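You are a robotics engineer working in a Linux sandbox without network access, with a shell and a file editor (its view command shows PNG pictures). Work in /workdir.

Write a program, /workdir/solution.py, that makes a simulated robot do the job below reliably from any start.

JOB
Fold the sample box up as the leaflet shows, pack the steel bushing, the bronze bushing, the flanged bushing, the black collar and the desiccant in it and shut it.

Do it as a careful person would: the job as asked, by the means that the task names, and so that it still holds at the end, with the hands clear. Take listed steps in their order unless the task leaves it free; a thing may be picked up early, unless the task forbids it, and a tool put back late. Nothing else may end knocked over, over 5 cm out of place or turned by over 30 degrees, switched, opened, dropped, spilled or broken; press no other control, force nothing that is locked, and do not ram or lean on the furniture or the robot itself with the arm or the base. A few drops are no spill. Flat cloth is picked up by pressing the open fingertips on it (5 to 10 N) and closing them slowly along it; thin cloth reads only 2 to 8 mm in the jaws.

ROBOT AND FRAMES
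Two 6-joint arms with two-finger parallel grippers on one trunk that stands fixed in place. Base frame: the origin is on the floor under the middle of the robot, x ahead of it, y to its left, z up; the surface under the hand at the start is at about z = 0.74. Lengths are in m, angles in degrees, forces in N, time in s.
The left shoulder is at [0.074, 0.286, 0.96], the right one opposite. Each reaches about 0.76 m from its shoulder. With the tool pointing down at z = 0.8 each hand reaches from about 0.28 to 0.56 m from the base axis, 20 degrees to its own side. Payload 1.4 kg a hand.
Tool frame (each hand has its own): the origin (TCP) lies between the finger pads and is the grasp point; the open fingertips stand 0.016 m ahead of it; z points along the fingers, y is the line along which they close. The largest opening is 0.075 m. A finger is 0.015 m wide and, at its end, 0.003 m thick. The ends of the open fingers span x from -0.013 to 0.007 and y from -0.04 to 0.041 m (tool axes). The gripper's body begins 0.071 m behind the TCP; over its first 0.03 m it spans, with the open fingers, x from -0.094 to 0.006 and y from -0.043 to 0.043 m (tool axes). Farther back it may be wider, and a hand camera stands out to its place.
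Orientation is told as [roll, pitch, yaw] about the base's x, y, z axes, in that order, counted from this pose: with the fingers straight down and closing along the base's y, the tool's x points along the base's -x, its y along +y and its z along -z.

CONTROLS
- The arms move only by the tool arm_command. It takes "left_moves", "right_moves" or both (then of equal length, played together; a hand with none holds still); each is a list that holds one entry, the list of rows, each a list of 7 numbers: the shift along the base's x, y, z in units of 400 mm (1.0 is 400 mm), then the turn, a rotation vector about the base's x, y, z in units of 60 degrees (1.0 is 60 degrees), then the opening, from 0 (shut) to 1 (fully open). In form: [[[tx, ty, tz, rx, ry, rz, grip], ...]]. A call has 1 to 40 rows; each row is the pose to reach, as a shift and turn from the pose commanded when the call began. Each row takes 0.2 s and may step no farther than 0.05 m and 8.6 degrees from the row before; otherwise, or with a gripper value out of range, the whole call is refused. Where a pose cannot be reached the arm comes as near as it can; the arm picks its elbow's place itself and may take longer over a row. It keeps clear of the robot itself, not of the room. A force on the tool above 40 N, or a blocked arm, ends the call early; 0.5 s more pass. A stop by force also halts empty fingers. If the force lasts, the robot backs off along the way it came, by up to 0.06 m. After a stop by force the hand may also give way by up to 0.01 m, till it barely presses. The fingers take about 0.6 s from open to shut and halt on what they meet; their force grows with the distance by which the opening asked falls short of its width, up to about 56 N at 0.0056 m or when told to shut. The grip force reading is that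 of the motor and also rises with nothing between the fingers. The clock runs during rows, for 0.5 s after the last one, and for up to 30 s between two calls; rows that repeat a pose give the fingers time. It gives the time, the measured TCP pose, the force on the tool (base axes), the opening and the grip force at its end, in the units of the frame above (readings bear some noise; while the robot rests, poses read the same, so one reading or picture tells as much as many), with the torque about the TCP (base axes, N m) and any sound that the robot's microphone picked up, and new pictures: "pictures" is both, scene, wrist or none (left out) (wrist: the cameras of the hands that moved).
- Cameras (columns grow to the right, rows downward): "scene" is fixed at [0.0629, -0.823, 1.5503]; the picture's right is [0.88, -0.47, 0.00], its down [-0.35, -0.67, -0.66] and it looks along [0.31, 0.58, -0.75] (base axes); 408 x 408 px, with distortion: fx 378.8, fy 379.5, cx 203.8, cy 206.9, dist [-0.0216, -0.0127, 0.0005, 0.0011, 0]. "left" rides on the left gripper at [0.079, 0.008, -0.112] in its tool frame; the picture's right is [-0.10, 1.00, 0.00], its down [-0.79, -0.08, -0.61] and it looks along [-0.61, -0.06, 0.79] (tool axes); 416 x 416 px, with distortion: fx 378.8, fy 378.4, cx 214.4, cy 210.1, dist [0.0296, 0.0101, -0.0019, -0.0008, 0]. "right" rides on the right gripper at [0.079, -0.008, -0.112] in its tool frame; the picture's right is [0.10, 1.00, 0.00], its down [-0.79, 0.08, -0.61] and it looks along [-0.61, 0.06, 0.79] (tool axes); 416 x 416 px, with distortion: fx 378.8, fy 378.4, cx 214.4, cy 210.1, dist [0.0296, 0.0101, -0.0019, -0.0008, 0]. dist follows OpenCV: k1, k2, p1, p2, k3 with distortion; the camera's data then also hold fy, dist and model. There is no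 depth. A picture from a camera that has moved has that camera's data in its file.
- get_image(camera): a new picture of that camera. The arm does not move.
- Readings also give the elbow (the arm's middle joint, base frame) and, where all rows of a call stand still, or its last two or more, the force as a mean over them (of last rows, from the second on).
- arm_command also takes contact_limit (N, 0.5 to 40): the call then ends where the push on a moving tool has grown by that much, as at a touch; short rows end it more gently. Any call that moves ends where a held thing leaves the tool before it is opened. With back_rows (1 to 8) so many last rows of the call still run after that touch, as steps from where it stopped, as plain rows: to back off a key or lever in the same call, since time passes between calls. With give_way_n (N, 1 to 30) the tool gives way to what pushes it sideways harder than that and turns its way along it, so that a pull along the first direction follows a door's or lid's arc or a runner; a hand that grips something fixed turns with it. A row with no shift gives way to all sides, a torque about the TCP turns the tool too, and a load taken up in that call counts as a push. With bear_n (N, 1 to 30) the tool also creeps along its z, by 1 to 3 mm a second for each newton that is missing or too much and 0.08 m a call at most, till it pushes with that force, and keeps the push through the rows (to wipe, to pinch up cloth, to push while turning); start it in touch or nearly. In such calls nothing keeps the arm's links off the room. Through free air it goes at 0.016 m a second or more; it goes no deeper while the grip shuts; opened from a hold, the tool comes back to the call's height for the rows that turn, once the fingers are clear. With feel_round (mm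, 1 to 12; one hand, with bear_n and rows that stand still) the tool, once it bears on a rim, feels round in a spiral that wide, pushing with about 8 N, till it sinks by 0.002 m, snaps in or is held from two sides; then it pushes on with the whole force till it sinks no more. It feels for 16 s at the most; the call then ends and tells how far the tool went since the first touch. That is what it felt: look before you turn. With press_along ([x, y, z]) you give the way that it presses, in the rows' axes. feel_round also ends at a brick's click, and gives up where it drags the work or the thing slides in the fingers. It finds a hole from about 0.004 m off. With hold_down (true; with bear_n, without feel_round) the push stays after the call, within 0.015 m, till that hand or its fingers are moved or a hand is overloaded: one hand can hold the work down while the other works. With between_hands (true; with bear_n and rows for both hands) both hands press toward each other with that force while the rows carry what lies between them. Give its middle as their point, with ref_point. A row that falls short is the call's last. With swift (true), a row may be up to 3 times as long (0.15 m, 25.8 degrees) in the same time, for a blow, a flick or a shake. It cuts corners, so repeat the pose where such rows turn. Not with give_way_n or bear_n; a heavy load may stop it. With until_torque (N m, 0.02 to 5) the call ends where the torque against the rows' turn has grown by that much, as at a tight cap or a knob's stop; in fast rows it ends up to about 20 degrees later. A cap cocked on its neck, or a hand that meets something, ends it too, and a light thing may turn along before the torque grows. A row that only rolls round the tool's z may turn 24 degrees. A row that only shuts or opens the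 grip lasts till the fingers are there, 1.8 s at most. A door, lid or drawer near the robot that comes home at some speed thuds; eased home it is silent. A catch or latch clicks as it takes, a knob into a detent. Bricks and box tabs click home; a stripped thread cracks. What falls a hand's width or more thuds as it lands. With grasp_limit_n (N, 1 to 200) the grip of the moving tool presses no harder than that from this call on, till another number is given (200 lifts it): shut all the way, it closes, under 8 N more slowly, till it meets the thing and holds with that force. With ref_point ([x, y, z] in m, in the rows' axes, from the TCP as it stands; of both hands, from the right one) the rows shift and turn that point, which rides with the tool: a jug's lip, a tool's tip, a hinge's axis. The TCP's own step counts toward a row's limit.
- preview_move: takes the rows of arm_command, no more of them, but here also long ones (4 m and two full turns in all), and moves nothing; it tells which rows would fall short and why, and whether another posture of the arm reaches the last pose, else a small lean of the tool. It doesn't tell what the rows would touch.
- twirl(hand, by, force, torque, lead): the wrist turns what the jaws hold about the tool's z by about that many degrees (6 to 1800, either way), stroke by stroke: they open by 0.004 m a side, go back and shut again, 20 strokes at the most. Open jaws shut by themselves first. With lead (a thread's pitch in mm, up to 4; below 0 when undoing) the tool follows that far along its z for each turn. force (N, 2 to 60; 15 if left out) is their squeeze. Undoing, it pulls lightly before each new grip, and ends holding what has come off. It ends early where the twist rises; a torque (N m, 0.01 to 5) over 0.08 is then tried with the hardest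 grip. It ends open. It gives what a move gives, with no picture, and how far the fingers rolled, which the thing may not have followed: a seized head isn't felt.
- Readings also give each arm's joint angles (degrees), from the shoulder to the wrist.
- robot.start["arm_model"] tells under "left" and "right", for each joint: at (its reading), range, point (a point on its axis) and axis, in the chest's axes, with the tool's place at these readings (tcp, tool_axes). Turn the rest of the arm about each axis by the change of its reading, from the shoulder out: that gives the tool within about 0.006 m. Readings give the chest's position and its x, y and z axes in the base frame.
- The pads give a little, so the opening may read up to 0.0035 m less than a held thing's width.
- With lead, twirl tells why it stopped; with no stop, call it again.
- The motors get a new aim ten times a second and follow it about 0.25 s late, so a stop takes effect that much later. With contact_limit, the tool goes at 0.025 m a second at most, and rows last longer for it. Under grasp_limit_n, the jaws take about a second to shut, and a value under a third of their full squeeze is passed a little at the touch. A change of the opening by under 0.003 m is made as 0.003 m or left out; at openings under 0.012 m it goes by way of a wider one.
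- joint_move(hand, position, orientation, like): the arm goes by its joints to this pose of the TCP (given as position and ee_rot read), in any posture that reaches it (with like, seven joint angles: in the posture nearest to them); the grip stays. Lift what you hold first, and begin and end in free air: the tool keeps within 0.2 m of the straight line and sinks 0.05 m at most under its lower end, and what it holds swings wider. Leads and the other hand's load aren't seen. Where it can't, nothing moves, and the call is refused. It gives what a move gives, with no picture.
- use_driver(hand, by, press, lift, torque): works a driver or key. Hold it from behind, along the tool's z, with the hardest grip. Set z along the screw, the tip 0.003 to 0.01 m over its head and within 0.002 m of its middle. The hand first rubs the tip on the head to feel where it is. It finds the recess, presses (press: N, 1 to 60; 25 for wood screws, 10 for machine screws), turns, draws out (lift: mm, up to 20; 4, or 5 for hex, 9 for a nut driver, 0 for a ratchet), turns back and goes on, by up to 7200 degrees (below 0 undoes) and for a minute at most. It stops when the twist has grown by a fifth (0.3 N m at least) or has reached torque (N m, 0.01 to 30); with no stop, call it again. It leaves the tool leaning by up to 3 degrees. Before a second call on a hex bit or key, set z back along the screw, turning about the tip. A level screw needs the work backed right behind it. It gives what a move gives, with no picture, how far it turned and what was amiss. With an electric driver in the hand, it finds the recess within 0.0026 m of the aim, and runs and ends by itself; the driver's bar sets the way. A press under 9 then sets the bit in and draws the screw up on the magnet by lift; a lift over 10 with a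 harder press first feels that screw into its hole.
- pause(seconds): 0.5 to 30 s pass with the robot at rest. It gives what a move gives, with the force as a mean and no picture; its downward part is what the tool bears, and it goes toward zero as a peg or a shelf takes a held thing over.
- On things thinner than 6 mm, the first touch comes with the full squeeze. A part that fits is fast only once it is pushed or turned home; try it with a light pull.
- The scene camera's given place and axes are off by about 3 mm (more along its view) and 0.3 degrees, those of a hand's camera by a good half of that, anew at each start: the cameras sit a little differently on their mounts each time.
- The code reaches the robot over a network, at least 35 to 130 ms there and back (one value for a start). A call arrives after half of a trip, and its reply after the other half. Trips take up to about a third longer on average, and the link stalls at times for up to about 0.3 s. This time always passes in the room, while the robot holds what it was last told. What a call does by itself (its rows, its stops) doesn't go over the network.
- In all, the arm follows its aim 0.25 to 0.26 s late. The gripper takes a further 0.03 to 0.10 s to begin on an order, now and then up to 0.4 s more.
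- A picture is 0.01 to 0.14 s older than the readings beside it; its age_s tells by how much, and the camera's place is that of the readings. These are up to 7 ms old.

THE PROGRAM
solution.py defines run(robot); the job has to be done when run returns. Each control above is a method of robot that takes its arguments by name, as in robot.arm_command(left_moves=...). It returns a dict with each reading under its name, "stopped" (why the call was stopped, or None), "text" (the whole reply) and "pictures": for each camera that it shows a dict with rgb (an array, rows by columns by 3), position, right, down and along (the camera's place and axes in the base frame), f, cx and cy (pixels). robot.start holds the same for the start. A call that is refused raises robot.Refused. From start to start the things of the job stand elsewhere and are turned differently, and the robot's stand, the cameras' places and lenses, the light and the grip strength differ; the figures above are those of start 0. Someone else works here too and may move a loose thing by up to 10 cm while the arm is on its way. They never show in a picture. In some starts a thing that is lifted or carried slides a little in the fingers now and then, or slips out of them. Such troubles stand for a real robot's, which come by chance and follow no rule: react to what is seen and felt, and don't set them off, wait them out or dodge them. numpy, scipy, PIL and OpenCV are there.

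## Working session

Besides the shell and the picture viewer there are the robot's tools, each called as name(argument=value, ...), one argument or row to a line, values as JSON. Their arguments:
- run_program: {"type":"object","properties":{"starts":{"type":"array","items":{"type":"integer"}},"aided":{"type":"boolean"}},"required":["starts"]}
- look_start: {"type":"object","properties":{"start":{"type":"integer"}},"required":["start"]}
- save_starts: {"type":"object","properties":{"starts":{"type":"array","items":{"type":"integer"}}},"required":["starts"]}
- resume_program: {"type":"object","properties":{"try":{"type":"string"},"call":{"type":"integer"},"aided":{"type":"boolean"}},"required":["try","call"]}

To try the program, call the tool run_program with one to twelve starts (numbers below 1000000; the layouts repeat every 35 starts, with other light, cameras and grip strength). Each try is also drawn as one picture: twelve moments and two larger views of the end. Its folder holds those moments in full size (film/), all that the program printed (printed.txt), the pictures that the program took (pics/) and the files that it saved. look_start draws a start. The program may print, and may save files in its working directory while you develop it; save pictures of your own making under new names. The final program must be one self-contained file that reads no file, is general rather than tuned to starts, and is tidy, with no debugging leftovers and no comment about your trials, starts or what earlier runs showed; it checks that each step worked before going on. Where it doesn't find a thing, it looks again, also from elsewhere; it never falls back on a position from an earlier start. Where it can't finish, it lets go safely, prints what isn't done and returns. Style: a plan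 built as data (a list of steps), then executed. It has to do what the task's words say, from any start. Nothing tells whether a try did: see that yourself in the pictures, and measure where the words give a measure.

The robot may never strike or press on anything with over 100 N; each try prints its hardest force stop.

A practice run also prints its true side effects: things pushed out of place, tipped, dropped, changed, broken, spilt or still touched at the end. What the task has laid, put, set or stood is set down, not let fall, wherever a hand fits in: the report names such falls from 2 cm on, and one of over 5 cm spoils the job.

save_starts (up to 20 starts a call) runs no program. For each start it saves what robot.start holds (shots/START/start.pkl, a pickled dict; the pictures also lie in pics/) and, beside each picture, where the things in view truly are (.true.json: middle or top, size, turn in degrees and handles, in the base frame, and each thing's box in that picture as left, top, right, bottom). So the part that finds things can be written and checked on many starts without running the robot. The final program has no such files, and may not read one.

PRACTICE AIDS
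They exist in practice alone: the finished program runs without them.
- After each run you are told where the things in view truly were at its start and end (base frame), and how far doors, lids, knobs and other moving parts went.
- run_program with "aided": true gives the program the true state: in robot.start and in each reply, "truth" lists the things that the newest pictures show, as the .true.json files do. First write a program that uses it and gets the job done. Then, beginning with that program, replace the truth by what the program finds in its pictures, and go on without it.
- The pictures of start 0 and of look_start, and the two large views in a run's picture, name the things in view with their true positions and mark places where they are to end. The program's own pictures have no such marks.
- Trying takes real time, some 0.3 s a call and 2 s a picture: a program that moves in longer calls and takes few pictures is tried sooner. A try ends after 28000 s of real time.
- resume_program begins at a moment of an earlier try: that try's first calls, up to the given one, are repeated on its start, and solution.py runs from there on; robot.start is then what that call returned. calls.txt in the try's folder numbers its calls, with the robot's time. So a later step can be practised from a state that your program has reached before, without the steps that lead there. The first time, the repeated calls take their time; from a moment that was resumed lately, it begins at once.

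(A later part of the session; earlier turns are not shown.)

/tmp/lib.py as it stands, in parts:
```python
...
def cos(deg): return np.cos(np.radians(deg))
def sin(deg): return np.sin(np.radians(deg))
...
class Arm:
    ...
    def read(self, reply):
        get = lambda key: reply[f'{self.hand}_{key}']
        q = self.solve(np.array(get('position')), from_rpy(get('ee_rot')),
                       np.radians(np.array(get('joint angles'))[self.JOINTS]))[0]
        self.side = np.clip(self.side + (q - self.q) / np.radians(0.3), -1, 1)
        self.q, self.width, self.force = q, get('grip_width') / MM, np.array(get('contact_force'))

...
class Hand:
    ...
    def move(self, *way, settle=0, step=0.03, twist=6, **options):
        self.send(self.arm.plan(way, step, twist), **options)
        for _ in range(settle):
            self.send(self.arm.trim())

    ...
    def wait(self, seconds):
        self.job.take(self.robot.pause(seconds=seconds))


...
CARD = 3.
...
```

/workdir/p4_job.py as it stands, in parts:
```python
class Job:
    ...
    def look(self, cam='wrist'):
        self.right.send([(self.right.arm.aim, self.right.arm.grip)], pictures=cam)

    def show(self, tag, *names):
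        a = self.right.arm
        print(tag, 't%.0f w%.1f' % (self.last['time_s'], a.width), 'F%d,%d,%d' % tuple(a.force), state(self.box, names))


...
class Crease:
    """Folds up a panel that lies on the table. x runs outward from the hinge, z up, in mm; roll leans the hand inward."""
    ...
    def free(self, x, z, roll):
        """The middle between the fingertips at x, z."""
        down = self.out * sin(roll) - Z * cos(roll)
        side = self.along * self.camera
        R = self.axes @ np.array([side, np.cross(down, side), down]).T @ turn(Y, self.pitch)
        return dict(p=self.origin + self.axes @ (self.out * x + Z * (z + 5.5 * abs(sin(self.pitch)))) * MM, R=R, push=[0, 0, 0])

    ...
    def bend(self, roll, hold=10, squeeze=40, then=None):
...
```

```bash
cd /workdir && cat p0_head.py p1_arm.py
```

```text
import numpy as np
import cv2
from scipy.spatial.transform import Rotation as Rot

X, Y, Z = np.eye(3)
MM = 0.001
TABLE = 0.74
DOWN = np.diag([-1., 1, -1])
TIP = np.array([0, 0, 0.016])
OPEN = 75.


class Trouble(Exception):
    """A step cannot go on."""


class Stopped(Trouble):
    """The robot ended a move early."""


def cos(deg): return np.cos(np.radians(deg))
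def sin(deg): return np.sin(np.radians(deg))
def unit(v): return np.asarray(v, float) / np.linalg.norm(v)
def angle_of(x, y): return np.degrees(np.arctan2(y, x))
def rotvec(R): return Rot.from_matrix(R).as_rotvec()
def from_rpy(rpy): return Rot.from_euler('xyz', rpy, degrees=True).as_matrix() @ DOWN
def to_rpy(R): return Rot.from_matrix(R @ DOWN).as_euler('xyz', degrees=True)


def about(a, rad):
    """Rotation about the unit axis a."""
    K = np.array([[0, -a[2], a[1]], [a[2], 0, -a[0]], [-a[1], a[0], 0]])
    return np.eye(3) + np.sin(rad) * K + (1 - np.cos(rad)) * K @ K


def turn(axis, deg): return about(unit(axis), np.radians(deg))


# ---------------------------------------------------------------- arms

LAG = np.radians([0.3, 1.4, 0.9, 1.0, 0.9, 0.85])      # friction keeps a joint this far behind its aim
PLAY = np.radians([0.27, 0.06, 0, 0.2, 0.15, 0.3])     # backlash between motor and link
STIFF = np.array([80, 80, 80, 10, 10, 10.])            # N m per radian
MAX_LEAD = 0.09                                        # m; an aim much farther ahead counts as a blocked arm
HULL = MM * np.array([(x, y, z) for x in (-94, 6) for y in (-43, 43) for z in (-87, -117)]
                     + [(x, y, z) for x in (70, 115) for y in (-25, 25) for z in (-110, -160)])


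class Arm:
    """Kinematics of one arm. Poses are those of the point between the fingertips."""
    JOINTS = [0, 1, 3, 4, 5, 6]

    def __init__(self, start, hand):
        model, chest = start['arm_model'][hand], np.array(start['chest position'])
        pick = lambda key: np.array(model[key])[self.JOINTS]
        self.hand = hand
        self.zero, self.range = np.radians(pick('at')), np.radians(pick('range'))
        self.points = pick('point') + chest
        self.axes = np.array([unit(a) for a in pick('axis')])
        self.tcp = np.array(model['tcp']) + chest
        self.tool = Rot.from_matrix(np.array(model['tool_axes']).T).as_matrix()
        self.offset = np.zeros(6)
        self.q, self.side = self.zero.copy(), np.zeros(6)
        self.read(start)
        self.grip = self.width
        self.forget(self.q)

    def forget(self, aim):
        self.aim, self.goal, self.push, self.push_at = aim.copy(), None, np.zeros(3), 0.

    def chain(self, q):
        """TCP, tool axes, and each joint's point and axis."""
        R, t, points, axes = np.eye(3), np.zeros(3), [], []
        for p, a, d in zip(self.points, self.axes, q - self.zero):
            points.append(R @ p + t)
            axes.append(R @ a)
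            Q = about(a, d)
            t, R = t + R @ (p - Q @ p), R @ Q
        return R @ self.tcp + t, R @ self.tool, np.array(points), np.array(axes)

    def solve(self, tcp, R, q):
        """Joint angles near q for a TCP pose, and what is left of the error."""
        for _ in range(40):
            p, Q, points, axes = self.chain(q)
            e = np.r_[tcp - p, 0.2 * rotvec(R @ Q.T)]
            if np.linalg.norm(e) < 1e-5:
                break
            J = np.vstack([np.cross(axes, p - points).T, 0.2 * axes.T])
            d = np.linalg.solve(J.T @ J + 1e-5 * np.eye(6), J.T @ e)
            q = np.clip(q + d * min(1, 0.4 / np.abs(d).max()), *self.range.T)
        return q, np.linalg.norm(e)

    def read(self, reply):
        get = lambda key: reply[f'{self.hand}_{key}']
        q = self.solve(np.array(get('position')), from_rpy(get('ee_rot')),
                       np.radians(np.array(get('joint angles'))[self.JOINTS]))[0]
        self.side = np.clip(self.side + (q - self.q) / np.radians(0.3), -1, 1)
        self.q, self.width, self.force = q, get('grip_width') / MM, np.array(get('contact_force'))

    def bias(self, q):
        """True minus read joint angles: the offsets and the wrist's sag under its own weight."""
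        p, R, P, A = self.chain(q)
        moment = np.cross(6.9 * (p + R @ [-0.04, 0, -0.10] - P[3]) + 3.9 * (P[5] - P[3]) + 2.2 * (P[4] - P[3]), -Z)
        return self.offset + np.radians(1.0) * (A[3] @ moment) * np.eye(6)[3]

    def true_q(self):
        return self.q + self.bias(self.q) - PLAY * self.side

    def pose(self):
        p, R = self.chain(self.true_q())[:2]
        return p + R @ TIP, R

    def seed(self, p):
        """An elbow-up posture facing p."""
        d = p - self.points[0]
        return np.radians([angle_of(*d[:2]) * self.axes[0][2], 50, 70, 60, 90, 0])

    def reach(self, poses):
        """How many of the poses the arm can pass through, clear of its limits, its mount and the table."""
        q = self.seed(poses[0]['p'])
        for n, w in enumerate(poses):
            q, miss = self.solve(w['p'] - w['R'] @ TIP, w['R'], q)
            read = q - self.offset
            margin = np.minimum(read - self.range[:, 0], self.range[:, 1] - read).min()
            wrist = np.linalg.norm((self.chain(q)[2][3] - self.points[0])[:2])
            low = (w['p'] + HULL @ w['R'].T)[:, 2].min()
            if miss > MM or margin < np.radians(4) or q[2] < np.radians(12) or wrist < 0.215 or low < TABLE + 0.008:
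                return n
        return len(poses)

    def plan(self, way, step, twist):
        """Joint aims for way points. The aims lead by the friction lag and by the give that yields the push asked for."""
        p, R = self.goal or self.pose()
        grip, push, at = self.grip, self.push, self.push_at
        q = self.solve(p - R @ TIP, R, self.true_q())[0]
        read, side, rows = q - self.bias(q), self.side.copy(), []
        for w in way:
            p1, R1, grip1 = np.array(w.get('p', p), float), w.get('R', R), w.get('grip', grip)
            push1, at1 = np.array(w.get('push', push), float), w.get('at', at)
            d = rotvec(R1 @ R.T)
            n = int(np.ceil(max(w.get('rows', 1), np.linalg.norm(p1 - p) / step, np.degrees(np.linalg.norm(d)) / twist)))
            for f in np.arange(1, n + 1) / n:
                pk, Rk = p + (p1 - p) * f, Rot.from_rotvec(d * f).as_matrix() @ R
                q, miss = self.solve(pk - Rk @ TIP, Rk, q)
                if miss > 2 * MM:
                    raise Trouble(f'the {self.hand} arm does not reach {pk.round(3)}')
                last, read = read, q - self.bias(q)
                side = np.clip(side + (read - last) / np.radians(0.1), -1, 1)
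                points, axes = self.chain(q)[2:]
                torque = np.cross(axes, pk + Rk[:, 1] * (at + (at1 - at) * f) * MM - points) @ (push + (push1 - push) * f)
                give = torque / STIFF
                give /= max(1, np.linalg.norm(give @ np.cross(axes, pk - Rk @ TIP - points)) / MAX_LEAD)
                rows.append((read + (LAG + PLAY) * side + give, grip + (grip1 - grip) * f if w.get('ramp') else grip1))
            p, R, grip, push, at = p1, R1, grip1, push1, at1
        self.goal, self.push, self.push_at, self.wanted = (p, R), push, at, read
        return rows

    def trim(self):
        """An aim that takes out what is left between the wanted and the read joint angles."""
        e, lead = self.wanted + PLAY * self.side - self.q, self.aim - self.q
        nudge = np.where(lead * e > 0, self.aim + e, self.q + e + LAG * np.sign(e))
        return [(np.where(np.abs(e) > np.radians(0.12), nudge, self.q + 0.5 * lead), self.grip)]


class Hand:
    """Moves one arm of the robot through way points: dicts of p, R, grip (mm), push (N), at (mm along the jaws), rows."""

    def __init__(self, job, name):
        self.job, self.robot, self.name = job, job.robot, name
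        self.arm = Arm(job.robot.start, name)

    def send(self, rows, **options):
        arm, fine, q0 = self.arm, [], self.arm.aim
        for q, grip in rows:
            q = np.clip(q, arm.range[:, 0] + 0.01, arm.range[:, 1] - 0.01)
            (p0, R0), (p1, R1) = arm.chain(q0)[:2], arm.chain(q)[:2]
            n = int(max(np.linalg.norm(p1 - p0) / 0.045, np.degrees(np.linalg.norm(rotvec(R1 @ R0.T))) / 8)) + 1
            fine += [(q0 + (q - q0) * k / n, grip) for k in range(1, n + 1)]
            q0 = q
        for i in range(0, len(fine), 40):
            p0, R0 = arm.chain(arm.aim)[:2]
            moves = []
            for q, grip in fine[i:i + 40]:
                p, R = arm.chain(q)[:2]
                moves.append([*((p - p0) / 0.4).tolist(), *(np.degrees(rotvec(R @ R0.T)) / 60).tolist(),
                              float(np.clip(grip / OPEN, 0, 1))])
            arm.aim, arm.grip = q, grip
            reply = self.job.take(self.robot.arm_command(**{self.name + '_moves': [moves]}, **options))
            cut = reply['stopped'] or next((reply[k] for k in reply if 'reach' in k), None)
            if cut:
                arm.forget(arm.q)
                raise Stopped(cut)

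    def move(self, *way, settle=0, step=0.03, twist=6, **options):
        self.send(self.arm.plan(way, step, twist), **options)
        for _ in range(settle):
            self.send(self.arm.trim())

    def anchor(self):
        """Makes the commanded pose known again, by a small absolute move."""
        arm = self.arm
        p, R = arm.chain(arm.q)[:2]
        p = p + 5 * MM * Z
        self.job.take(self.robot.joint_move(hand=self.name, position=p.tolist(), orientation=to_rpy(R).tolist()))
        arm.forget(arm.solve(p, R, arm.q)[0])

    def travel(self, w, height=0.085, settle=0):
        """Goes to a way point by the joints, with the fingertips at least so high on the way."""
        arm = self.arm
        p, R = arm.goal or arm.pose()
        if p[2] < TABLE + height - 0.003:
            self.move(dict(p=[p[0], p[1], TABLE + height], push=[0, 0, 0]))
        over = np.array([*w['p'][:2], max(w['p'][2], TABLE + height)])
        q0, (q1, miss) = arm.true_q(), arm.solve(over - w['R'] @ TIP, w['R'], arm.seed(over))
        if miss > 2 * MM:
            raise Trouble(f'the {self.name} arm does not reach {over.round(3)}')
        way = []
        for f in np.linspace(0, 1, int(np.abs(q1 - q0).max() / 0.25) + 2)[1:]:
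            p, R = arm.chain(q0 + (q1 - q0) * f)[:2]
            p = p + R @ TIP
            way.append(dict(p=[p[0], p[1], max(p[2], TABLE + height)], R=R, grip=w.get('grip', arm.grip)))
        self.move(*way, w, step=0.04, twist=7.5, settle=settle)

    def jaws(self, width, force=None):
        """Opens or shuts the fingers where the hand stands, till they rest."""
        options = dict(grasp_limit_n=force) if force else {}
        for _ in range(4):
            before = self.arm.width
            self.send([(self.arm.aim, width)], **options)
            if abs(self.arm.width - before) < 1.5 or abs(self.arm.width - width) < 3.5:
                break

    def wait(self, seconds):
        self.job.take(self.robot.pause(seconds=seconds))
```

```bash
cd /workdir && cat p2_box.py dev.py p4_job.py e_lock.py mk.sh
```

```text
# ---------------------------------------------------------------- the box

CARD = 3.


def whole(half):
    return half + [(-x, y) for x, y in half[::-1]]


# name: parent, a point of the hinge, the way out from it, outline; in mm on the flat blank, +y toward the front wall
PANELS = {
    'base': (None, None, None, whole([(96.5, -81.6), (96.5, 81.6)])),
    'front': ('base', (0, 81.6), (0, 1), whole([(96.5, 81.6), (96.5, 128.6)])),
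    'top': ('front', (0, 128.6), (0, 1), whole([(94, 128.6), (94, 135.4)])),
    'inner': ('top', (0, 135.4), (0, 1),
              whole([(94, 135.4), (91.5, 181.5), (71, 181.5), (68, 185), (38, 185), (35, 181.5)])),
    'back': ('base', (0, -81.6), (0, -1), whole([(96.5, -128.8), (96.5, -81.6)])),
    'lid': ('back', (0, -128.8), (0, -1), whole([(91.9, -281.5), (91.9, -128.8)])),
    'flap': ('lid', (0, -281.5), (0, -1), whole([(75, -320), (88, -281.5)])),
}
for _side, _s in (('near', -1), ('far', 1)):
    for _name, _parent, _hinge, _out, _outline in (
            ('side', 'base', (96.5, 0), (1, 0), [(96.5, -78.2), (143.8, -78.2), (143.8, 78.2), (96.5, 78.2)]),
            ('front ear', _side + ' side', (120.5, 78.2), (0, 1), [(99, 78.2), (142, 78.2), (142, 118), (131, 136.5), (99, 136.5)]),
            ('back ear', _side + ' side', (120.5, -78.2), (0, -1), [(99, -131.5), (131, -131.5), (142, -114), (142, -78.2), (99, -78.2)]),
            ('wing', 'lid', (91.9, -219), (1, 0), [(91.9, -275), (130, -259), (130, -179), (122, -161), (110, -146), (91.9, -134)])):
        PANELS[f'{_side} {_name}'] = (_parent, (_s * _hinge[0], _hinge[1]), (_s * _out[0], _out[1]),
                                      [(_s * x, y) for x, y in _outline[::_s]])
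HINGES = [name for name in PANELS if name != 'base']


class Box:
    """Where the box lies and how far each hinge is folded (degrees)."""

    def __init__(self):
        self.origin, self.yaw = np.array([0, 0, TABLE]), 0.
        self.angle = dict.fromkeys(HINGES, 0.)

    @property
    def R(self):
        return turn(Z, self.yaw)

    def at(self, *p):
        """A point given in mm in the box's axes."""
        return self.origin + self.R @ np.ravel(p) * MM

    def frames(self, **angles):
        """For each panel, the turn and shift that take points of the flat blank (m) to the room."""
        out = {'base': (self.R, self.origin)}
        for name in HINGES:
            parent, hinge, way, _ = PANELS[name]
            R, t = out[parent]
            h = np.array([*hinge, CARD / 2]) * MM
            Q = turn(np.cross([*way, 0], Z), angles.get(name.replace(' ', '_'), self.angle[name]))
            out[name] = (R @ Q, t + R @ (h - Q @ h))
        return out


np.set_printoptions(precision=1,suppress=True,linewidth=200)
TN={'right side':'near side','left side':'far side','right front ear':'near front ear','left front ear':'far front ear','right back ear':'near back ear','left back ear':'far back ear','front wall':'front','wall top':'top','inner wall':'inner','back wall':'back','lid':'lid','right lid wing':'near wing','left lid wing':'far wing','lid flap':'flap'}
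SHORT={'near side':'ns','far side':'fs','near front ear':'nfe','far front ear':'ffe','near back ear':'nbe','far back ear':'fbe','front':'fr','top':'top','inner':'in','back':'bk','lid':'lid','near wing':'nw','far wing':'fw','flap':'fl'}
CAL={18:{'left':[0.1,0.59,-1.28,1.05,0.35,1.37],'right':[-1.06,0.85,-1.47,2.03,-0.98,2.88]},12:{'left':[-0.85,1.38,-1.34,1.77,-0.36,-0.48],'right':[0.73,0.64,-0.98,1.36,3.39,0.41]}}
def truth_into(box,things):
    d={x['name']:x for x in things or []}; seen=[]
    for k,v in TN.items():
        if 'sample box '+k in d: box.angle[v]=d['sample box '+k]['now']; seen.append(v)
    if 'sample box' not in d: return seen
    box.tilt=d['sample box']['tilt']; A=[[0,0]];B=[d['sample box']['centre'][:2]]
    for k,v in {'back wall':[0,-.0816],'front wall':[0,.0816],'right side':[-.0965,0],'left side':[.0965,0]}.items():
        if 'sample box '+k in d: A.append(v);B.append(d['sample box '+k]['pivot'][:2])
    A=np.array(A)@[1,1j];B=np.array(B)@[1,1j]
    r=np.sum((B-B.mean())*np.conj(A-A.mean())) if len(A)>2 else np.exp(1j*np.radians(d['sample box']['yaw']-180))
    r/=abs(r); t=B.mean()-r*A.mean(); box.origin=np.array([t.real,t.imag,TABLE]); box.yaw=np.degrees(np.angle(r))
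    return seen
def state(box,names=None):
    return '|%.0f %.0f %.1f %d| '%(*box.origin[:2]*1000,box.yaw,getattr(box,'tilt',0))+' '.join('%s=%.0f'%(SHORT[k],box.angle[k]) for k in (names or HINGES) if names or abs(box.angle[k])>1.5)
MODEL18={'left': {'at': [5.15, 19.1, 0.0, 88.44, 72.14, 90.6, 4.79], 'range': [[-148.0, 173.0], [-88.0, 118.0], [0.0, 0.0], [2.0, 175.0], [-88.0, 88.0], [2.0, 178.0], [-118.0, 118.0]], 'point': [[0.06, 0.3, -0.0409], [0.0799, 0.2982, 0.0], [0.0799, 0.2982, 0.0], [0.1659, 0.2904, 0.2495], [0.4166, 0.2678, 0.2328], [0.4564, 0.2643, 0.1591], [0.4173, 0.2682, 0.1235]], 'axis': [[0.0, 0.0, -1.0], [0.0898, 0.996, 0.0], [0.0, 0.0, 0.0], [0.0898, 0.996, 0.0], [0.0898, 0.996, 0.0], [0.996, -0.0898, 0.0056], [-0.0065, -0.0099, 0.9999]], 'slides': [False, False, False, False, False, False, False], 'tcp': [0.3741, 0.2697, -0.0077], 'tool_axes': [[-1.0, 0.0063, -0.0065], [0.0063, 0.9999, 0.0099], [0.0065, 0.0099, -0.9999]]}, 'right': {'at': [49.08, 26.02, 0.0, 78.51, 74.96, 89.89, 48.35], 'range': [[-148.0, 173.0], [-88.0, 118.0], [0.0, 0.0], [2.0, 175.0], [-88.0, 88.0], [2.0, 178.0], [-118.0, 118.0]], 'point': [[0.06, -0.3, -0.0409], [0.0731, -0.2849, 0.0], [0.0731, -0.2849, 0.0], [0.1489, -0.1974, 0.2372], [0.3141, -0.0068, 0.2339], [0.3404, 0.0236, 0.1602], [0.3147, -0.006, 0.1246]], 'axis': [[0.0, 0.0, 1.0], [-0.7557, 0.6549, 0.0], [0.0, 0.0, 0.0], [-0.7557, 0.6549, 0.0], [-0.7557, 0.6549, 0.0], [-0.6549, -0.7556, -0.009], [0.0044, 0.0081, -1.0]], 'slides': [False, False, False, False, False, False, False], 'tcp': [0.2713, -0.0055, -0.0066], 'tool_axes': [[-0.9999, -0.0128, -0.0045], [-0.0128, 0.9999, 0.0081], [0.0044, 0.0081, -1.0]]}}
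def tips(c):
    a=c.hand.arm; p,R=a.pose(); o=c.box.at(c.hinge); B=c.box.R; out=B@c.out
    f=lambda s:((p+R[:,1]*s*c.camera*a.width/2000-o)@out*1000,(p+R[:,1]*s*c.camera*a.width/2000-o)[2]*1000)
    return 'th%.1f w%.1f g%.0f f1(%.1f %.1f) f2(%.1f %.1f) roll%.1f box%.0f'%(c.angle,a.width,c.job.last['right_grasp_force'],*f(1),*f(-1),np.degrees(np.arcsin(R[:,2]@out)),(o-c.origin)@out*1000)

class Job:
    def __init__(self, robot, cal=18):
        self.robot = robot
        if 'arm_model' not in robot.start: robot.start['arm_model']=MODEL18
        self.hands = {h: Hand(self, h) for h in ('left', 'right')}
        self.left, self.right = self.hands.values()
        self.box = Box()
        self.take(robot.start)
        for h in self.hands.values():
            h.arm.offset = np.radians(CAL[cal][h.name])
            h.anchor()

    def take(self, reply):
        self.last = reply
        for hand in self.hands.values():
            hand.arm.read(reply)
        self.seen = truth_into(self.box, reply.get('truth'))
        for k in reply:
            if 'sound' in k or 'heard' in k: print('!!', k, reply[k])
        return reply

    def look(self, cam='wrist'):
        self.right.send([(self.right.arm.aim, self.right.arm.grip)], pictures=cam)

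    def show(self, tag, *names):
        a = self.right.arm
        print(tag, 't%.0f w%.1f' % (self.last['time_s'], a.width), 'F%d,%d,%d' % tuple(a.force), state(self.box, names))


def drag(job, x, y):
    hand, box = job.right, job.box
    for _ in range(5):
        shift, spin = np.array([x, y, TABLE]) - box.origin, -box.yaw
        if abs(shift[0]) < 0.006 and abs(shift[1]) < 0.012 and abs(spin) < 3:
            return
        spot = np.array([-20, -50, CARD])
        p0, p1 = box.at(spot), np.array([x, y, TABLE]) + spot * MM
        p1 = p0 + 1.12 * (p1 - p0)
        R0, R1 = box.R @ DOWN, turn(Z, box.yaw + 1.15 * spin) @ DOWN
        hand.travel(dict(p=p0 + 0.008 * Z, R=R0, grip=OPEN), height=0.05, settle=1)
        hand.move(dict(p=p0), dict(push=-12 * Z, at=0, rows=2), dict(push=-12 * Z + 6 * unit(p1 - p0)), dict(p=p1, R=R1), step=0.012, twist=3)
        hand.move(dict(push=[0, 0, 0]), dict(p=p1 + 0.07 * Z))
        job.look()
        job.show('drag')


class Crease:
    """Folds up a panel that lies on the table. x runs outward from the hinge, z up, in mm; roll leans the hand inward."""

    def __init__(self, job, names, hinge, out, length):
        self.job, self.hand, self.box = job, job.right, job.box
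        self.names, self.length = names, length
        self.hinge, self.out = np.array([*hinge, 0.]), np.array([*out, 0.])
        self.along = np.cross(self.out, Z)
        self.camera, self.pitch, self.shift = 1, 0, np.zeros(3)

    @property
    def angle(self):
        return sum(self.box.angle[n] for n in self.names)

    def fix(self):
        self.origin, self.axes = self.box.at(self.hinge), self.box.R

    def free(self, x, z, roll):
        """The middle between the fingertips at x, z."""
        down = self.out * sin(roll) - Z * cos(roll)
        side = self.along * self.camera
        R = self.axes @ np.array([side, np.cross(down, side), down]).T @ turn(Y, self.pitch)
        return dict(p=self.origin + self.axes @ (self.out * x + Z * (z + 5.5 * abs(sin(self.pitch)))) * MM, R=R, push=[0, 0, 0])

    def planted(self, inset, roll, width, press, up=0):
        """The inner fingertip presses on the card, inset from the hinge."""
        w = self.free(-inset + width / 2 * cos(roll), CARD + up + width / 2 * sin(roll), roll)
        return dict(w, push=-press * Z, at=self.camera * width / 2)

    def choose(self, poses, pitches):
        best = []
        for self.pitch in pitches:
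            for self.camera in (1, -1):
                best.append((self.hand.arm.reach(poses()), -len(best), self.pitch, self.camera))
        n, _, self.pitch, self.camera = max(best)
        return n

    def span(self, angle, inset, roll):
        """The opening at which the outer finger touches the panel's edge."""
        return (self.length * cos(angle) + inset) * cos(roll) + (self.length * sin(angle) - CARD) * sin(roll)

    def prise(self, press=20, squeeze=11, inset=None, angles=(14, 17, 20, 22)):
        hand, L, start = self.hand, self.length, self.angle
        self.fix()
        roll0 = -3
        inset = inset or 68 - self.span(start, 0, roll0)

        def lifted(angle):
            edge = np.array([inset + L * cos(angle), L * sin(angle) - CARD - L * sin(start)])
            w = self.planted(inset, angle_of(*edge), np.linalg.norm(edge), press)
            return dict(w, push=w['push'] - self.axes @ self.out * press * 0.15)

        if self.choose(lambda: [self.planted(inset, 0, OPEN, 0, 70), lifted(start), lifted(30)], (0, 8, -8, 16, -16)) < 3:
            raise Trouble('no reach')
        wide = self.span(start, inset, roll0) + 7
        hand.travel(dict(self.planted(inset, roll0, wide, 0, 15), grip=wide), settle=2)
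        hand.move(dict(self.planted(inset, roll0, wide, 0, 2), rows=3), dict(push=-press * Z, at=self.camera * wide / 4, rows=3))
        hand.move(dict(p=self.planted(inset, roll0, self.span(start, inset, roll0), 0)['p'], grip=L - 5, rows=3),
                  dict(rows=2), grasp_limit_n=squeeze)
        log = '%.0f' % hand.arm.width
        for a in angles:
            hand.move(dict(lifted(start + a), rows=4), dict(rows=12))
            log += ' %.0f/%.0f' % (self.angle, hand.arm.width)
        hand.move(dict(self.planted(inset, 8, OPEN, press), grip=OPEN, ramp=True, rows=5), dict(push=[0, 0, 0], rows=2),
                  self.planted(inset, 0, OPEN, 0, 70))
        self.job.look()
        self.job.show('prise c%d p%d %s' % (self.camera, self.pitch, log), *self.names)

    def bend(self, roll, hold=10, squeeze=40, then=None):
        hand, L, start = self.hand, self.length, self.angle
        self.fix()
        bite = min(L * 0.45, L * sin(start))
        deep = bite > 12
        radius = L - bite - 2
        top = 90 if deep else 50
        gap = lambda a: min(L, max(0, (bite + CARD * cos(a)) * cos(a) / sin(a)) + CARD * sin(a))
        rise = lambda a: dict(self.free(L * cos(a) - gap(a) / 2, L * sin(a) - bite + 1.5, 0 if a > 30 else -2), push=-(7 if a < 45 else 3) * Z, at=0)
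        lean = lambda a: self.free(-radius * sin(a), radius * cos(a), a)
        rolls = np.arange(3, roll + 1, 3) if deep else []
        width = min(OPEN, gap(start) + 24)
        first = dict(rise(start), push=[0, 0, 0])
        n = self.choose(lambda: [dict(rise(start), p=rise(start)['p'] * [1, 1, 0] + (TABLE + 0.085) * Z), rise(start), rise(90)] + [lean(a) for a in rolls], (0, 8, -8, 16, -16)) - 3
        if n < min(8, len(rolls)):
            raise Trouble('no reach')
        first = dict(rise(start), push=[0, 0, 0])
        hand.travel(dict(first, p=first['p'] + (bite + 10) * MM * Z, grip=width), settle=1)
        hand.move(dict(first, rows=3), settle=1)
        hand.move(dict(rise(start), rows=2), dict(grip=0, rows=5), grasp_limit_n=squeeze)
        log = '%.0f/%.0f' % (self.angle, hand.arm.width)
        for a in np.linspace(start, top, 5)[1:]:
            hand.move(dict(rise(a), rows=3))
            log += ' %.0f/%.0f' % (self.angle, hand.arm.width)
        if deep and then:
            print(log); return then(bite)
        if deep:
            hand.move(*[lean(a) for a in rolls[:n]])
        hand.wait(hold)
        log += ' top %.0f' % self.angle
        if deep:
            hand.move(*[lean(a) for a in rolls[:n][::-2]], lean(-5))
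        hand.move(dict(grip=50, push=[0, 0, 0], rows=3), self.free(10, 80, 0))
        self.job.look()
        self.job.show('bend %d c%d p%d %s' % (3 * n, self.camera, self.pitch, log), *self.names)

    def fold(self, roll=54, hold=10):
        for _ in range(5):
            if self.angle > 60:
                break
            if self.length * sin(self.angle) < 3.5:
                self.prise()
            else:
                self.bend(roll, hold)


def guard(f):
    def run(robot):
        try: f(robot)
        except Trouble as e: print('ERR', str(e)[:300])
    return run
def fold_ear(job, side, end, goal=140, hold=10):
    hand, box, name = job.right, job.box, f'{side} {end} ear'
    sx, sy = (-1 if side == 'near' else 1), (1 if end == 'front' else -1)
    start = box.angle[name]
    def pose(a, up=0):
        R, t = box.frames(**{name.replace(' ', '_'): a, side + '_side': 87})[name]
        cam = unit(R @ Y * [1, 1, 0]) * sx * sy
        return dict(p=R @ np.array([sx * 122, sy * (78.2 + (30 if sx < 0 else 40)), 1.5]) * MM + t + up * MM * Z, R=np.array([cam, np.cross(-Z, cam), -Z]).T)
    way = [pose(a) for a in np.arange(start, goal + 1, 5)]
    way = way[:hand.arm.reach(way)]
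    hand.travel(dict(pose(start, 35), grip=40), settle=1)
    hand.move(pose(start), settle=1)
    hand.jaws(0, 25)
    hand.move(*way)
    hand.wait(hold); top = box.angle[name]
    hand.move(*way[:-12:-1])
    hand.move(dict(grip=24, rows=3), dict(p=hand.arm.goal[0] + 0.06 * Z)); job.look(); job.show('ear %d %.0f' % (len(way), top), name, side + ' side')

def shift_box(job, x, y, yaw=0, slack=(0.012, 0.025, 4)):
    hand, box = job.right, job.box
    if abs(box.origin[0] - x) < slack[0] and abs(box.origin[1] - y) < slack[1] and abs(box.yaw - yaw) < slack[2]:
        return
    wall = Crease(job, ['far side'], (96.5, 0), (1, 0), 47.3)
    def poses():
        wall.fix()
        here = [wall.free(26 * cos(wall.angle), z, 0) for z in (62, 26)]
        wall.axes = turn(Z, yaw)
        wall.origin = np.array([x, y, TABLE]) + wall.axes @ wall.hinge * MM
        return here + [wall.free(0, z, 0) for z in (27, 80)]
    wall.choose(poses, (0, 10, -10))
    over, down, there, up = poses()
    hand.travel(dict(over, grip=36), settle=1)
    hand.move(down)
    hand.jaws(0, 25)
    hand.move(there, step=0.015, twist=3, settle=1)
    hand.jaws(30)
    hand.move(up)
    job.look(); job.show('shift')

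def on_inner(box, front, top, inner, bite=21, x=-18):
    R, t = box.frames(front=front, top=top, inner=inner)['inner']
    down, cam = -(R @ Y), -(R @ X)
    return dict(p=R @ np.array([x, 181.5 - bite, 1.5]) * MM + t, R=np.array([cam, np.cross(down, cam), down]).T, push=[0, 0, 0])


F=('front','top','inner')
def straddle(job, roll_max, press=20, squeeze=8, hold=10):
    hand, box = job.right, job.box
    c = Crease(job, ['front'], (-12, 81.6), (0, 1), 55.3); c.fix(); L = c.length; start = c.angle
    R, t = box.frames()['inner']
    end = (R @ np.array([0, 181.5, 0]) * MM + t - c.origin) @ box.R[:, 1] / MM
    corner = L * cos(start)
    inset = min(69 - corner, 30)
    up = L * sin(start)
    roll0 = -3 if start < 5 else -1.5
    def lifted(a):
        e = np.array([inset + L * cos(a), L * sin(a)])
        roll = angle_of(*e) - np.degrees(np.arcsin(up / np.linalg.norm(e))) + roll0
        w = c.planted(inset, roll, np.sqrt(e @ e - up ** 2), press)
        return dict(w, push=w['push'] - c.axes @ c.out * press * 0.15, roll=roll, a=a)
    c.camera = -1 if (c.free(0, 0, 0)['R'][0, 0] > 0) else 1
    way = [lifted(a) for a in np.arange(start, 112, 4)]
    way = [w for w in way if w['roll'] < roll_max]
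    n = hand.arm.reach(way); print('inset %.0f end %.0f n %d/%d' % (inset, end, n, len(way))); way = way[:n]
    over = min(inset, 70 - end)
    hand.travel(dict(c.planted(over, 0, OPEN, 0, 85), grip=OPEN), height=0.095, settle=1)
    hand.move(c.planted(over, 0, OPEN, 0, 35), c.planted(inset, roll0, OPEN, 0, 10), settle=1)
    hand.move(dict(c.planted(inset, roll0, OPEN, 0, 2), rows=3), dict(push=-press * Z, at=c.camera * OPEN / 4, rows=3))
    hand.move(dict(p=c.planted(inset, roll0, inset + corner, 0)['p'], grip=0, rows=3), dict(rows=4), grasp_limit_n=squeeze)
    print(tips(c), state(box, F))
    for i in range(0, n, 6):
        hand.move(*[dict(w, rows=3) for w in way[i:i + 6]], pictures='wrist'); print(tips(c), state(box, F))
    hand.wait(hold); job.look('both'); print(tips(c), state(box, F))
    back = [w for w in way if w['a'] > max(start, 0.64 * (way[-1]['a'] - 10)) + 3][::-1]
    if back: hand.move(*back[::2], back[-1])
    hand.move(dict(push=[0, 0, 0], rows=2), dict(p=hand.arm.goal[0] + 0.003 * Z, grip=OPEN, rows=4), c.planted(inset, 0, OPEN, 0, 100))
    job.look('both'); job.show('up')

E4=F+('near side','far side','near front ear','far front ear')
def hold_lid(job):
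    hand, box = job.right, job.box
    w = dict(p=box.at(0, -215, CARD + 2), R=box.R @ DOWN, grip=0)
    hand.travel(dict(w, p=w['p'] + 0.01 * Z), settle=1)
    hand.move(w, dict(push=-14 * Z, at=0, rows=3))

def lock(job, x=-30, pitch=22):
    hand, box = job.left, job.box
    origin, axes, f0 = box.origin.copy(), box.R, box.angle['front']
    def span(t2, roll, w, force=(0, 0), **k):
        m = np.array(t2) - w / 2 * np.array([cos(roll), sin(roll)])
        R = axes @ turn(X, roll) @ turn(Y, -pitch) @ DOWN
        return dict(p=origin + axes @ [x, *m] * MM - R[:, 2] * 5.5 * sin(pitch) * MM, R=R, grip=w, ramp=True, push=axes @ [0, *force], **k)
    def push(f, off=0):
        n = np.array([sin(f), -cos(f)])
        return span(np.array([81.6, 1.5]) + 42 * np.array([cos(f), sin(f)]) + (off + 1.5) * n, -55, 72, -n * 1.7 * (f - f0) / (90 - f0))
    def rep(tag):
        a=hand.arm; p,R=a.pose(); f=lambda v:(axes.T@(v-origin)/MM).round().astype(int)[1:]
        print(tag,f(a.goal[0]),f(p),'w%.0f'%a.width,a.force.round().astype(int),state(box,E4))
    first = push(f0, 8)
    hand.travel(dict(first, p=first['p'] - first['R'][:, 2] * 0.06), height=0.12, settle=1)
    hand.move(first, settle=1, pictures='both'); rep('at')
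    hand.move(*[push(f) for f in np.linspace(f0, 88, 9)], pictures='both'); rep('pushed')
    hand.send(hand.arm.trim()); hand.send(hand.arm.trim(), pictures='both'); rep('trim')
    for t2, roll, w, force in (((84.5, 43), -55, 46, (-1.7, 0)), ((84.5, 43), -25, 40, (-1.2, -1.2)), ((84, 42), 0, 37, (-0.5, -2.5)), ((83.5, 28), 0, 35, (0, -4)), ((83, 18), 0, 25, (0, -4)), ((83, 12), 0, 12, (0, -3))):
        hand.move(span(t2, roll, w, force, rows=6), pictures='both', grasp_limit_n=30); rep('z%d r%d' % (t2[1], roll))
    hand.jaws(0, 56); hand.send([(hand.arm.aim, 0)], pictures='both'); rep('shut')
    hand.jaws(66); hand.move(dict(p=hand.arm.goal[0] - hand.arm.goal[1][:, 2] * 0.09, push=[0, 0, 0]), pictures='both'); job.show('up')

def run(robot):
    job=Job(robot); job.look('both')
    shift_box(job, 0.40, -0.19)
    hold_lid(job); job.look('both'); job.show('held')
    lock(job)
cat p0_head.py p1_arm.py p2_box.py dev.py p4_job.py $1 > solution.py; echo 'run=guard(run)' >> solution.py
```

```bash
cd /workdir && cat e1.py && ls runs | tail -12 && ls runs/046_start18 runs/046_start18/pics | head -60 && ls v | head -50 && cat shots/18/pics/000_scene.true.json | head -c 5000
```

```text
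def flatten(c, goal, roll=28, press=20, squeeze=8, hold=10, inset=44):
    job, hand, L, start = c.job, c.hand, c.length, c.angle
    c.fix()
    inset = min(inset, 68 - L * cos(start))
    width = lambda a: (inset * sin(a) + 1.5 * cos(a) + 1.5) / sin(a - roll)
    n = c.choose(lambda: [c.planted(inset, 0, OPEN, 0, 70), c.planted(inset, 0, OPEN, 0), c.planted(inset, roll, 45, 0), c.planted(inset, roll, 15, 0)], (0, 8, -8))
    hand.travel(dict(c.planted(inset, 0, OPEN, 0, 60), grip=OPEN), settle=1)
    hand.move(c.planted(inset, 0, OPEN, 0, 10), settle=1)
    hand.move(dict(c.planted(inset, 0, OPEN, 0, 2), rows=3), dict(push=-press * Z, at=c.camera * OPEN / 2, rows=3))
    log = 'n%d d%.0f' % (n, inset)
    hand.move(dict(c.planted(inset, 0, inset + 8, press), grip=inset + 8, ramp=True, rows=6), grasp_limit_n=squeeze)
    hand.move(dict(c.planted(inset, roll, inset + 6, press), grip=inset + 6, ramp=True, rows=8)); log += ' %.0f' % c.angle
    for a in (125, 145, goal):
        hand.move(dict(c.planted(inset, roll, width(a), press), grip=width(a), ramp=True, rows=5), dict(rows=2), pictures='both'); log += ' %.0f/%.0f' % (c.angle, hand.arm.width)
    hand.wait(hold); job.look('both'); log += ' held %.0f' % c.angle
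    hand.move(dict(c.planted(inset, roll, 50, press), grip=50, ramp=True, rows=6), dict(c.planted(inset, 0, OPEN, press), grip=OPEN, ramp=True, rows=6), dict(push=[0, 0, 0], rows=2), c.planted(inset, 0, OPEN, 0, 70))
    job.look('both'); job.show(log, *c.names)

def run(robot):
    job=Job(robot); job.look('both'); job.show('start')
    c=Crease(job,['near side'],(-96.5,0),(-1,0),47.3); flatten(c,155); flatten(c,168)
    c=Crease(job,['far side'],(96.5,0),(1,0),47.3); flatten(c,165)
    job.right.wait(30); job.look('both'); job.show('end')
036_start18
037_start18
038_start18
039_start18
040_start18
041_start18
042_start18
043_start18
044_start18
045_start18
046_start18
047_start18
runs/046_start18:
calls.txt
film
film.png
pics
printed.txt
solution.py

runs/046_start18/pics:
346_right.json
346_right.png
346_scene.json
346_scene.png
349_right.json
349_right.png
349_scene.json
349_scene.png
358_right.json
358_right.png
363_right.json
363_right.png
363_scene.json
363_scene.png
366_left.json
366_left.png
366_scene.json
366_scene.png
368_left.json
368_left.png
368_scene.json
368_scene.png
370_left.json
370_left.png
370_scene.json
370_scene.png
371_left.json
371_left.png
371_scene.json
371_scene.png
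372_left.json
372_left.png
372_scene.json
372_scene.png
373_left.json
373_left.png
373_scene.json
373_scene.png
374_left.json
374_left.png
374_scene.json
374_scene.png
375_left.json
375_left.png
375_scene.json
375_scene.png
376_left.json
376_left.png
376_scene.json
376_scene.png
378_left.json
a.png
b.png
blank_avg.npy
cal.pkl
cal.txt
m.png
{"time_s": 0.0, "things": [{"name": "sample box", "centre": [0.44, -0.05, 0.741], "size": [0.193, 0.163, 0.003], "yaw": 172.0, "tilt": 0, "foot_top_z": [0.74, 0.743], "box": [130, 206, 235, 284]}, {"name": "steel bushing", "centre": [0.452, 0.182, 0.75], "size": [0.044, 0.044, 0.02], "yaw": -140.0, "tilt": 0, "foot_top_z": [0.74, 0.76], "box": [127, 187, 138, 197]}, {"name": "sample box inside", "top": [0.439, -0.052, 0.743], "size": [0.166, 0.126], "yaw": 172.0}, {"name": "bronze bushing", "centre": [0.378, 0.263, 0.75], "size": [0.038, 0.038, 0.021], "yaw": -98.0, "tilt": 0, "foot_top_z": [0.74, 0.761]}, {"name": "flanged bushing", "centre": [0.555, 0.176, 0.75], "size": [0.048, 0.048, 0.021], "yaw": 108.0, "tilt": 0, "foot_top_z": [0.74, 0.761], "box": [153, 167, 170, 182]}, {"name": "black collar", "centre": [0.534, 0.37, 0.748], "size": [0.047, 0.047, 0.017], "yaw": 83.0, "tilt": 0, "foot_top_z": [0.74, 0.757]}, {"name": "desiccant", "centre": [0.618, 0.286, 0.75], "size": [0.038, 0.038, 0.02], "yaw": -32.0, "tilt": 0, "foot_top_z": [0.74, 0.76], "box": [149, 142, 162, 154]}, {"name": "sample box right side", "centre": [0.321, -0.034, 0.741], "moves": "turns", "axis": [0.14, 0.99, 0.0], "pivot": [0.344, -0.037, 0.741], "now": 0.0, "shut_open": [90.0, 0.0], "box": [113, 238, 164, 293]}, {"name": "sample box right front ear", "centre": [0.336, 0.073, 0.741], "handles": [[0.343, 0.095, 0.741]], "moves": "turns", "axis": [0.99, -0.14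, 0.0], "pivot": [0.331, 0.044, 0.741], "now": -0.0, "shut_open": [90.0, 0.0], "box": [107, 224, 130, 246]}, {"name": "sample box right back ear", "centre": [0.306, -0.137, 0.741], "handles": [[0.308, -0.158, 0.741]], "moves": "turns", "axis": [-0.99, 0.14, 0.0], "pivot": [0.309, -0.111, 0.741], "now": 0.0, "shut_open": [90.0, 0.0], "box": [146, 283, 175, 309]}, {"name": "sample box inner wall", "centre": [0.461, 0.107, 0.741], "handles": [[0.464, 0.122, 0.741]], "moves": "turns", "axis": [0.99, -0.14, 0.0], "pivot": [0.458, 0.084, 0.741], "now": 0.0, "shut_open": [90.0, 0.0], "box": [114, 186, 184, 224]}, {"name": "sample box front wall", "centre": [0.454, 0.054, 0.741], "moves": "turns", "axis": [0.99, -0.14, 0.0], "pivot": [0.451, 0.031, 0.741], "now": -0.0, "shut_open": [90.0, 0.0], "box": [121, 195, 196, 237]}, {"name": "sample box wall top", "centre": [0.458, 0.081, 0.741], "moves": "turns", "axis": [0.99, -0.14, 0.0], "pivot": [0.457, 0.077, 0.741], "now": -0.0, "shut_open": [90.0, 0.0], "box": [122, 195, 186, 225]}, {"name": "sample box back wall", "centre": [0.425, -0.154, 0.741], "moves": "turns", "axis": [-0.99, 0.14, 0.0], "pivot": [0.428, -0.131, 0.741], "now": -0.0, "shut_open": [90.0, 0.0], "box": [164, 246, 247, 300]}, {"name": "sample box right lid wing", "centre": [0.302, -0.241, 0.741], "handles": [[0.288, -0.25, 0.741]], "moves": "turns", "axis": [0.14, 0.99, 0.0], "pivot": [0.32, -0.241, 0.741], "now": 0.0, "shut_open": [90.0, 0.0], "box": [173, 301, 218, 358]}, {"name": "sample box lid", "centre": [0.411, -0.253, 0.741], "moves": "turns", "axis": [-0.99, 0.14, 0.0], "pivot": [0.422, -0.178, 0.741], "now": 0.0, "shut_open": [90.0, 0.0], "box": [178, 260, 293, 356]}]}
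```

View /workdir/start0/pics/000_scene.png

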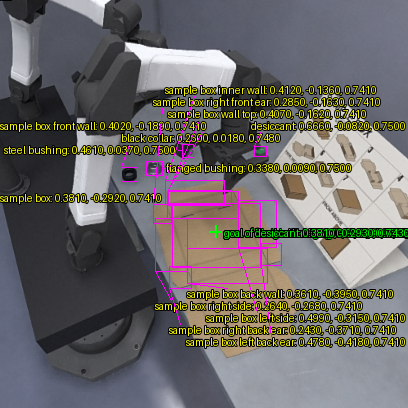

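```bash
cd /workdir && cp e1.py old/e_flatten.py && python3 - <<'E'
s=open('p4_job.py').read()
s=s.replace("""    def bend(self, roll, hold=10, squeeze=40, then=None):""","""    def bend(self, roll, hold=10, squeeze=40, then=None, sink=None):""")
s=s.replace("""        hand.wait(hold)
        log += ' top %.0f' % self.angle
        if deep:
            hand.move(*[lean(a) for a in rolls[:n][::-2]], lean(-5))""","""        if deep and sink:
            r = rolls[n - 1]
            log += ' lean %.0f' % self.angle
            def sunk(a, press):
                w = bite * sin(a - 90 - r) + CARD
                return dict(self.free(radius * cos(a) - (w - CARD) / 2 * cos(r), radius * sin(a) + 1.5 - (w - CARD) / 2 * sin(r), r), push=-press * Z, at=0)
            hand.move(dict(sunk(90 + r, 4), rows=2), grasp_limit_n=6)
            for a, press in ((sink - 10, 7), (sink, 10)):
                hand.move(dict(sunk(a, press), rows=4), pictures='both'); log += ' %.0f/%.0f' % (self.angle, hand.arm.width)
        hand.wait(hold)
        log += ' top %.0f' % self.angle
        if deep:
            hand.move(*[lean(a) for a in rolls[:n][::-2]], lean(-5))""")
open('p4_job.py','w').write(s)
E
cat > e1.py <<'E'
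def run(robot):
    job=Job(robot); job.look('both'); job.show('start')
    c=Crease(job,['near side'],(-96.5,0),(-1,0),47.3); c.bend(48,sink=160)
    c=Crease(job,['far side'],(96.5,0),(1,0),47.3); c.bend(48,sink=160)
    job.right.wait(30); job.look('both'); job.show('end')
E
sh mk.sh e1.py
```

```text
(no output)
```

resume_program(
  try="033_start18",
  call=113,
  aided=true,
)

```text
start 18: the program ran to its end; ended at 333 s after 40 calls; force stops 0; side effects: none; picture: runs/048_start18/film.png
truly, at the start (base frame, m): sample box middle [0.44, -0.05, 0.741], turned 172.0 degrees; steel bushing middle [0.452, 0.182, 0.75], turned -140.0 degrees; sample box inside top [0.439, -0.052, 0.743], turned 172.0 degrees; bronze bushing middle [0.378, 0.263, 0.75], turned -98.0 degrees; flanged bushing middle [0.555, 0.176, 0.75], turned 108.0 degrees; black collar middle [0.534, 0.37, 0.748], turned 83.0 degrees; desiccant middle [0.618, 0.286, 0.75], turned -32.0 degrees; sample box right side middle [0.321, -0.034, 0.741], turned to 0.0 degrees (shut 90.0, open 0.0); sample box right front ear middle [0.336, 0.073, 0.741], turned to -0.0 degrees (shut 90.0, open 0.0); sample box right back ear middle [0.306, -0.137, 0.741], turned to 0.0 degrees (shut 90.0, open 0.0); sample box inner wall middle [0.461, 0.107, 0.741], turned to 0.0 degrees (shut 90.0, open 0.0); sample box front wall middle [0.454, 0.054, 0.741], turned to -0.0 degrees (shut 90.0, open 0.0); sample box wall top middle [0.458, 0.081, 0.741], turned to -0.0 degrees (shut 90.0, open 0.0); sample box back wall middle [0.425, -0.154, 0.741], turned to -0.0 degrees (shut 90.0, open 0.0); sample box right lid wing middle [0.302, -0.241, 0.741], turned to 0.0 degrees (shut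 90.0, open 0.0); sample box lid middle [0.411, -0.253, 0.741], turned to 0.0 degrees (shut 90.0, open 0.0)
truly, at the end (base frame, m): sample box middle [0.391, -0.2, 0.742], turned 179.0 degrees; steel bushing middle [0.452, 0.182, 0.75], turned -140.0 degrees; sample box inside top [0.391, -0.202, 0.743], turned 179.0 degrees; bronze bushing middle [0.378, 0.263, 0.75], turned -98.0 degrees; black collar middle [0.534, 0.37, 0.748], turned 83.0 degrees; desiccant middle [0.618, 0.286, 0.75], turned -32.0 degrees; sample box left side middle [0.49, -0.203, 0.765], turned to 84.8 degrees (shut 90.0, open 0.0); sample box left front ear middle [0.493, -0.095, 0.765], turned to -1.0 degrees (shut 90.0, open 0.0); sample box left back ear middle [0.488, -0.307, 0.765], turned to -1.1 degrees (shut 90.0, open 0.0); sample box front wall middle [0.394, -0.095, 0.742], turned to 0.3 degrees (shut 90.0, open 0.0); sample box back wall middle [0.389, -0.305, 0.742], turned to -0.0 degrees (shut 90.0, open 0.0); sample box wall top middle [0.395, -0.068, 0.742], turned to -0.0 degrees (shut 90.0, open 0.0); sample box inner wall middle [0.396, -0.042, 0.742], turned to -0.0 degrees (shut 90.0, open 0.0); sample box right side middle [0.292, -0.198, 0.765], turned to 83.4 degrees (shut 90.0, open 0.0); sample box left lid wing middle [0.496, -0.411, 0.742], turned to 0.5 degrees (shut 90.0, open 0.0); sample box right front ear middle [0.294, -0.09, 0.765], turned to -1.1 degrees (shut 90.0, open 0.0)
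truly, parts that move: sample box right side turns from 90 (shut) to 0 (open) degrees: 0 at the start, 0 to 140.5 on the way, 83.4 at the end; sample box right front ear turns from 90 (shut) to 0 (open) degrees: -0 at the start, -9.2 to -0 on the way, -1.1 at the end; sample box right back ear turns from 90 (shut) to 0 (open) degrees: 0 at the start, -9.4 to 0 on the way, -1.2 at the end; sample box inner wall turns from 90 (shut) to 0 (open) degrees: 0 at the start, 0 to 0 on the way, -0 at the end; sample box front wall turns from 90 (shut) to 0 (open) degrees: -0 at the start, -0 to 0.3 on the way, 0.3 at the end; sample box wall top turns from 90 (shut) to 0 (open) degrees: -0 at the start, -0 to -0 on the way, -0 at the end; sample box back wall turns from 90 (shut) to 0 (open) degrees: -0 at the start, -0 to 0.3 on the way, -0 at the end; sample box right lid wing turns from 90 (shut) to 0 (open) degrees: 0 at the start, 0 to 1 on the way, 1 at the end
start t219 w50.3 F-2,0,-1 |401 -198 -2.1 0| ns=78 fs=85
bend 48 c1 p8 88/2 88/2 89/2 89/2 90/2 lean 137 138/3 140/3 top 140 t260 w49.9 F0,1,-2 |390 -197 -2.1 0| ns=84
bend 48 c1 p0 90/2 90/2 90/2 90/2 91/2 lean 137 138/3 140/3 top 140 t302 w49.5 F3,0,0 |391 -200 -1.6 0| fs=85
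end t333 w49.5 F2,0,0 |391 -200 -1.6 0| ns=83 fs=85
```

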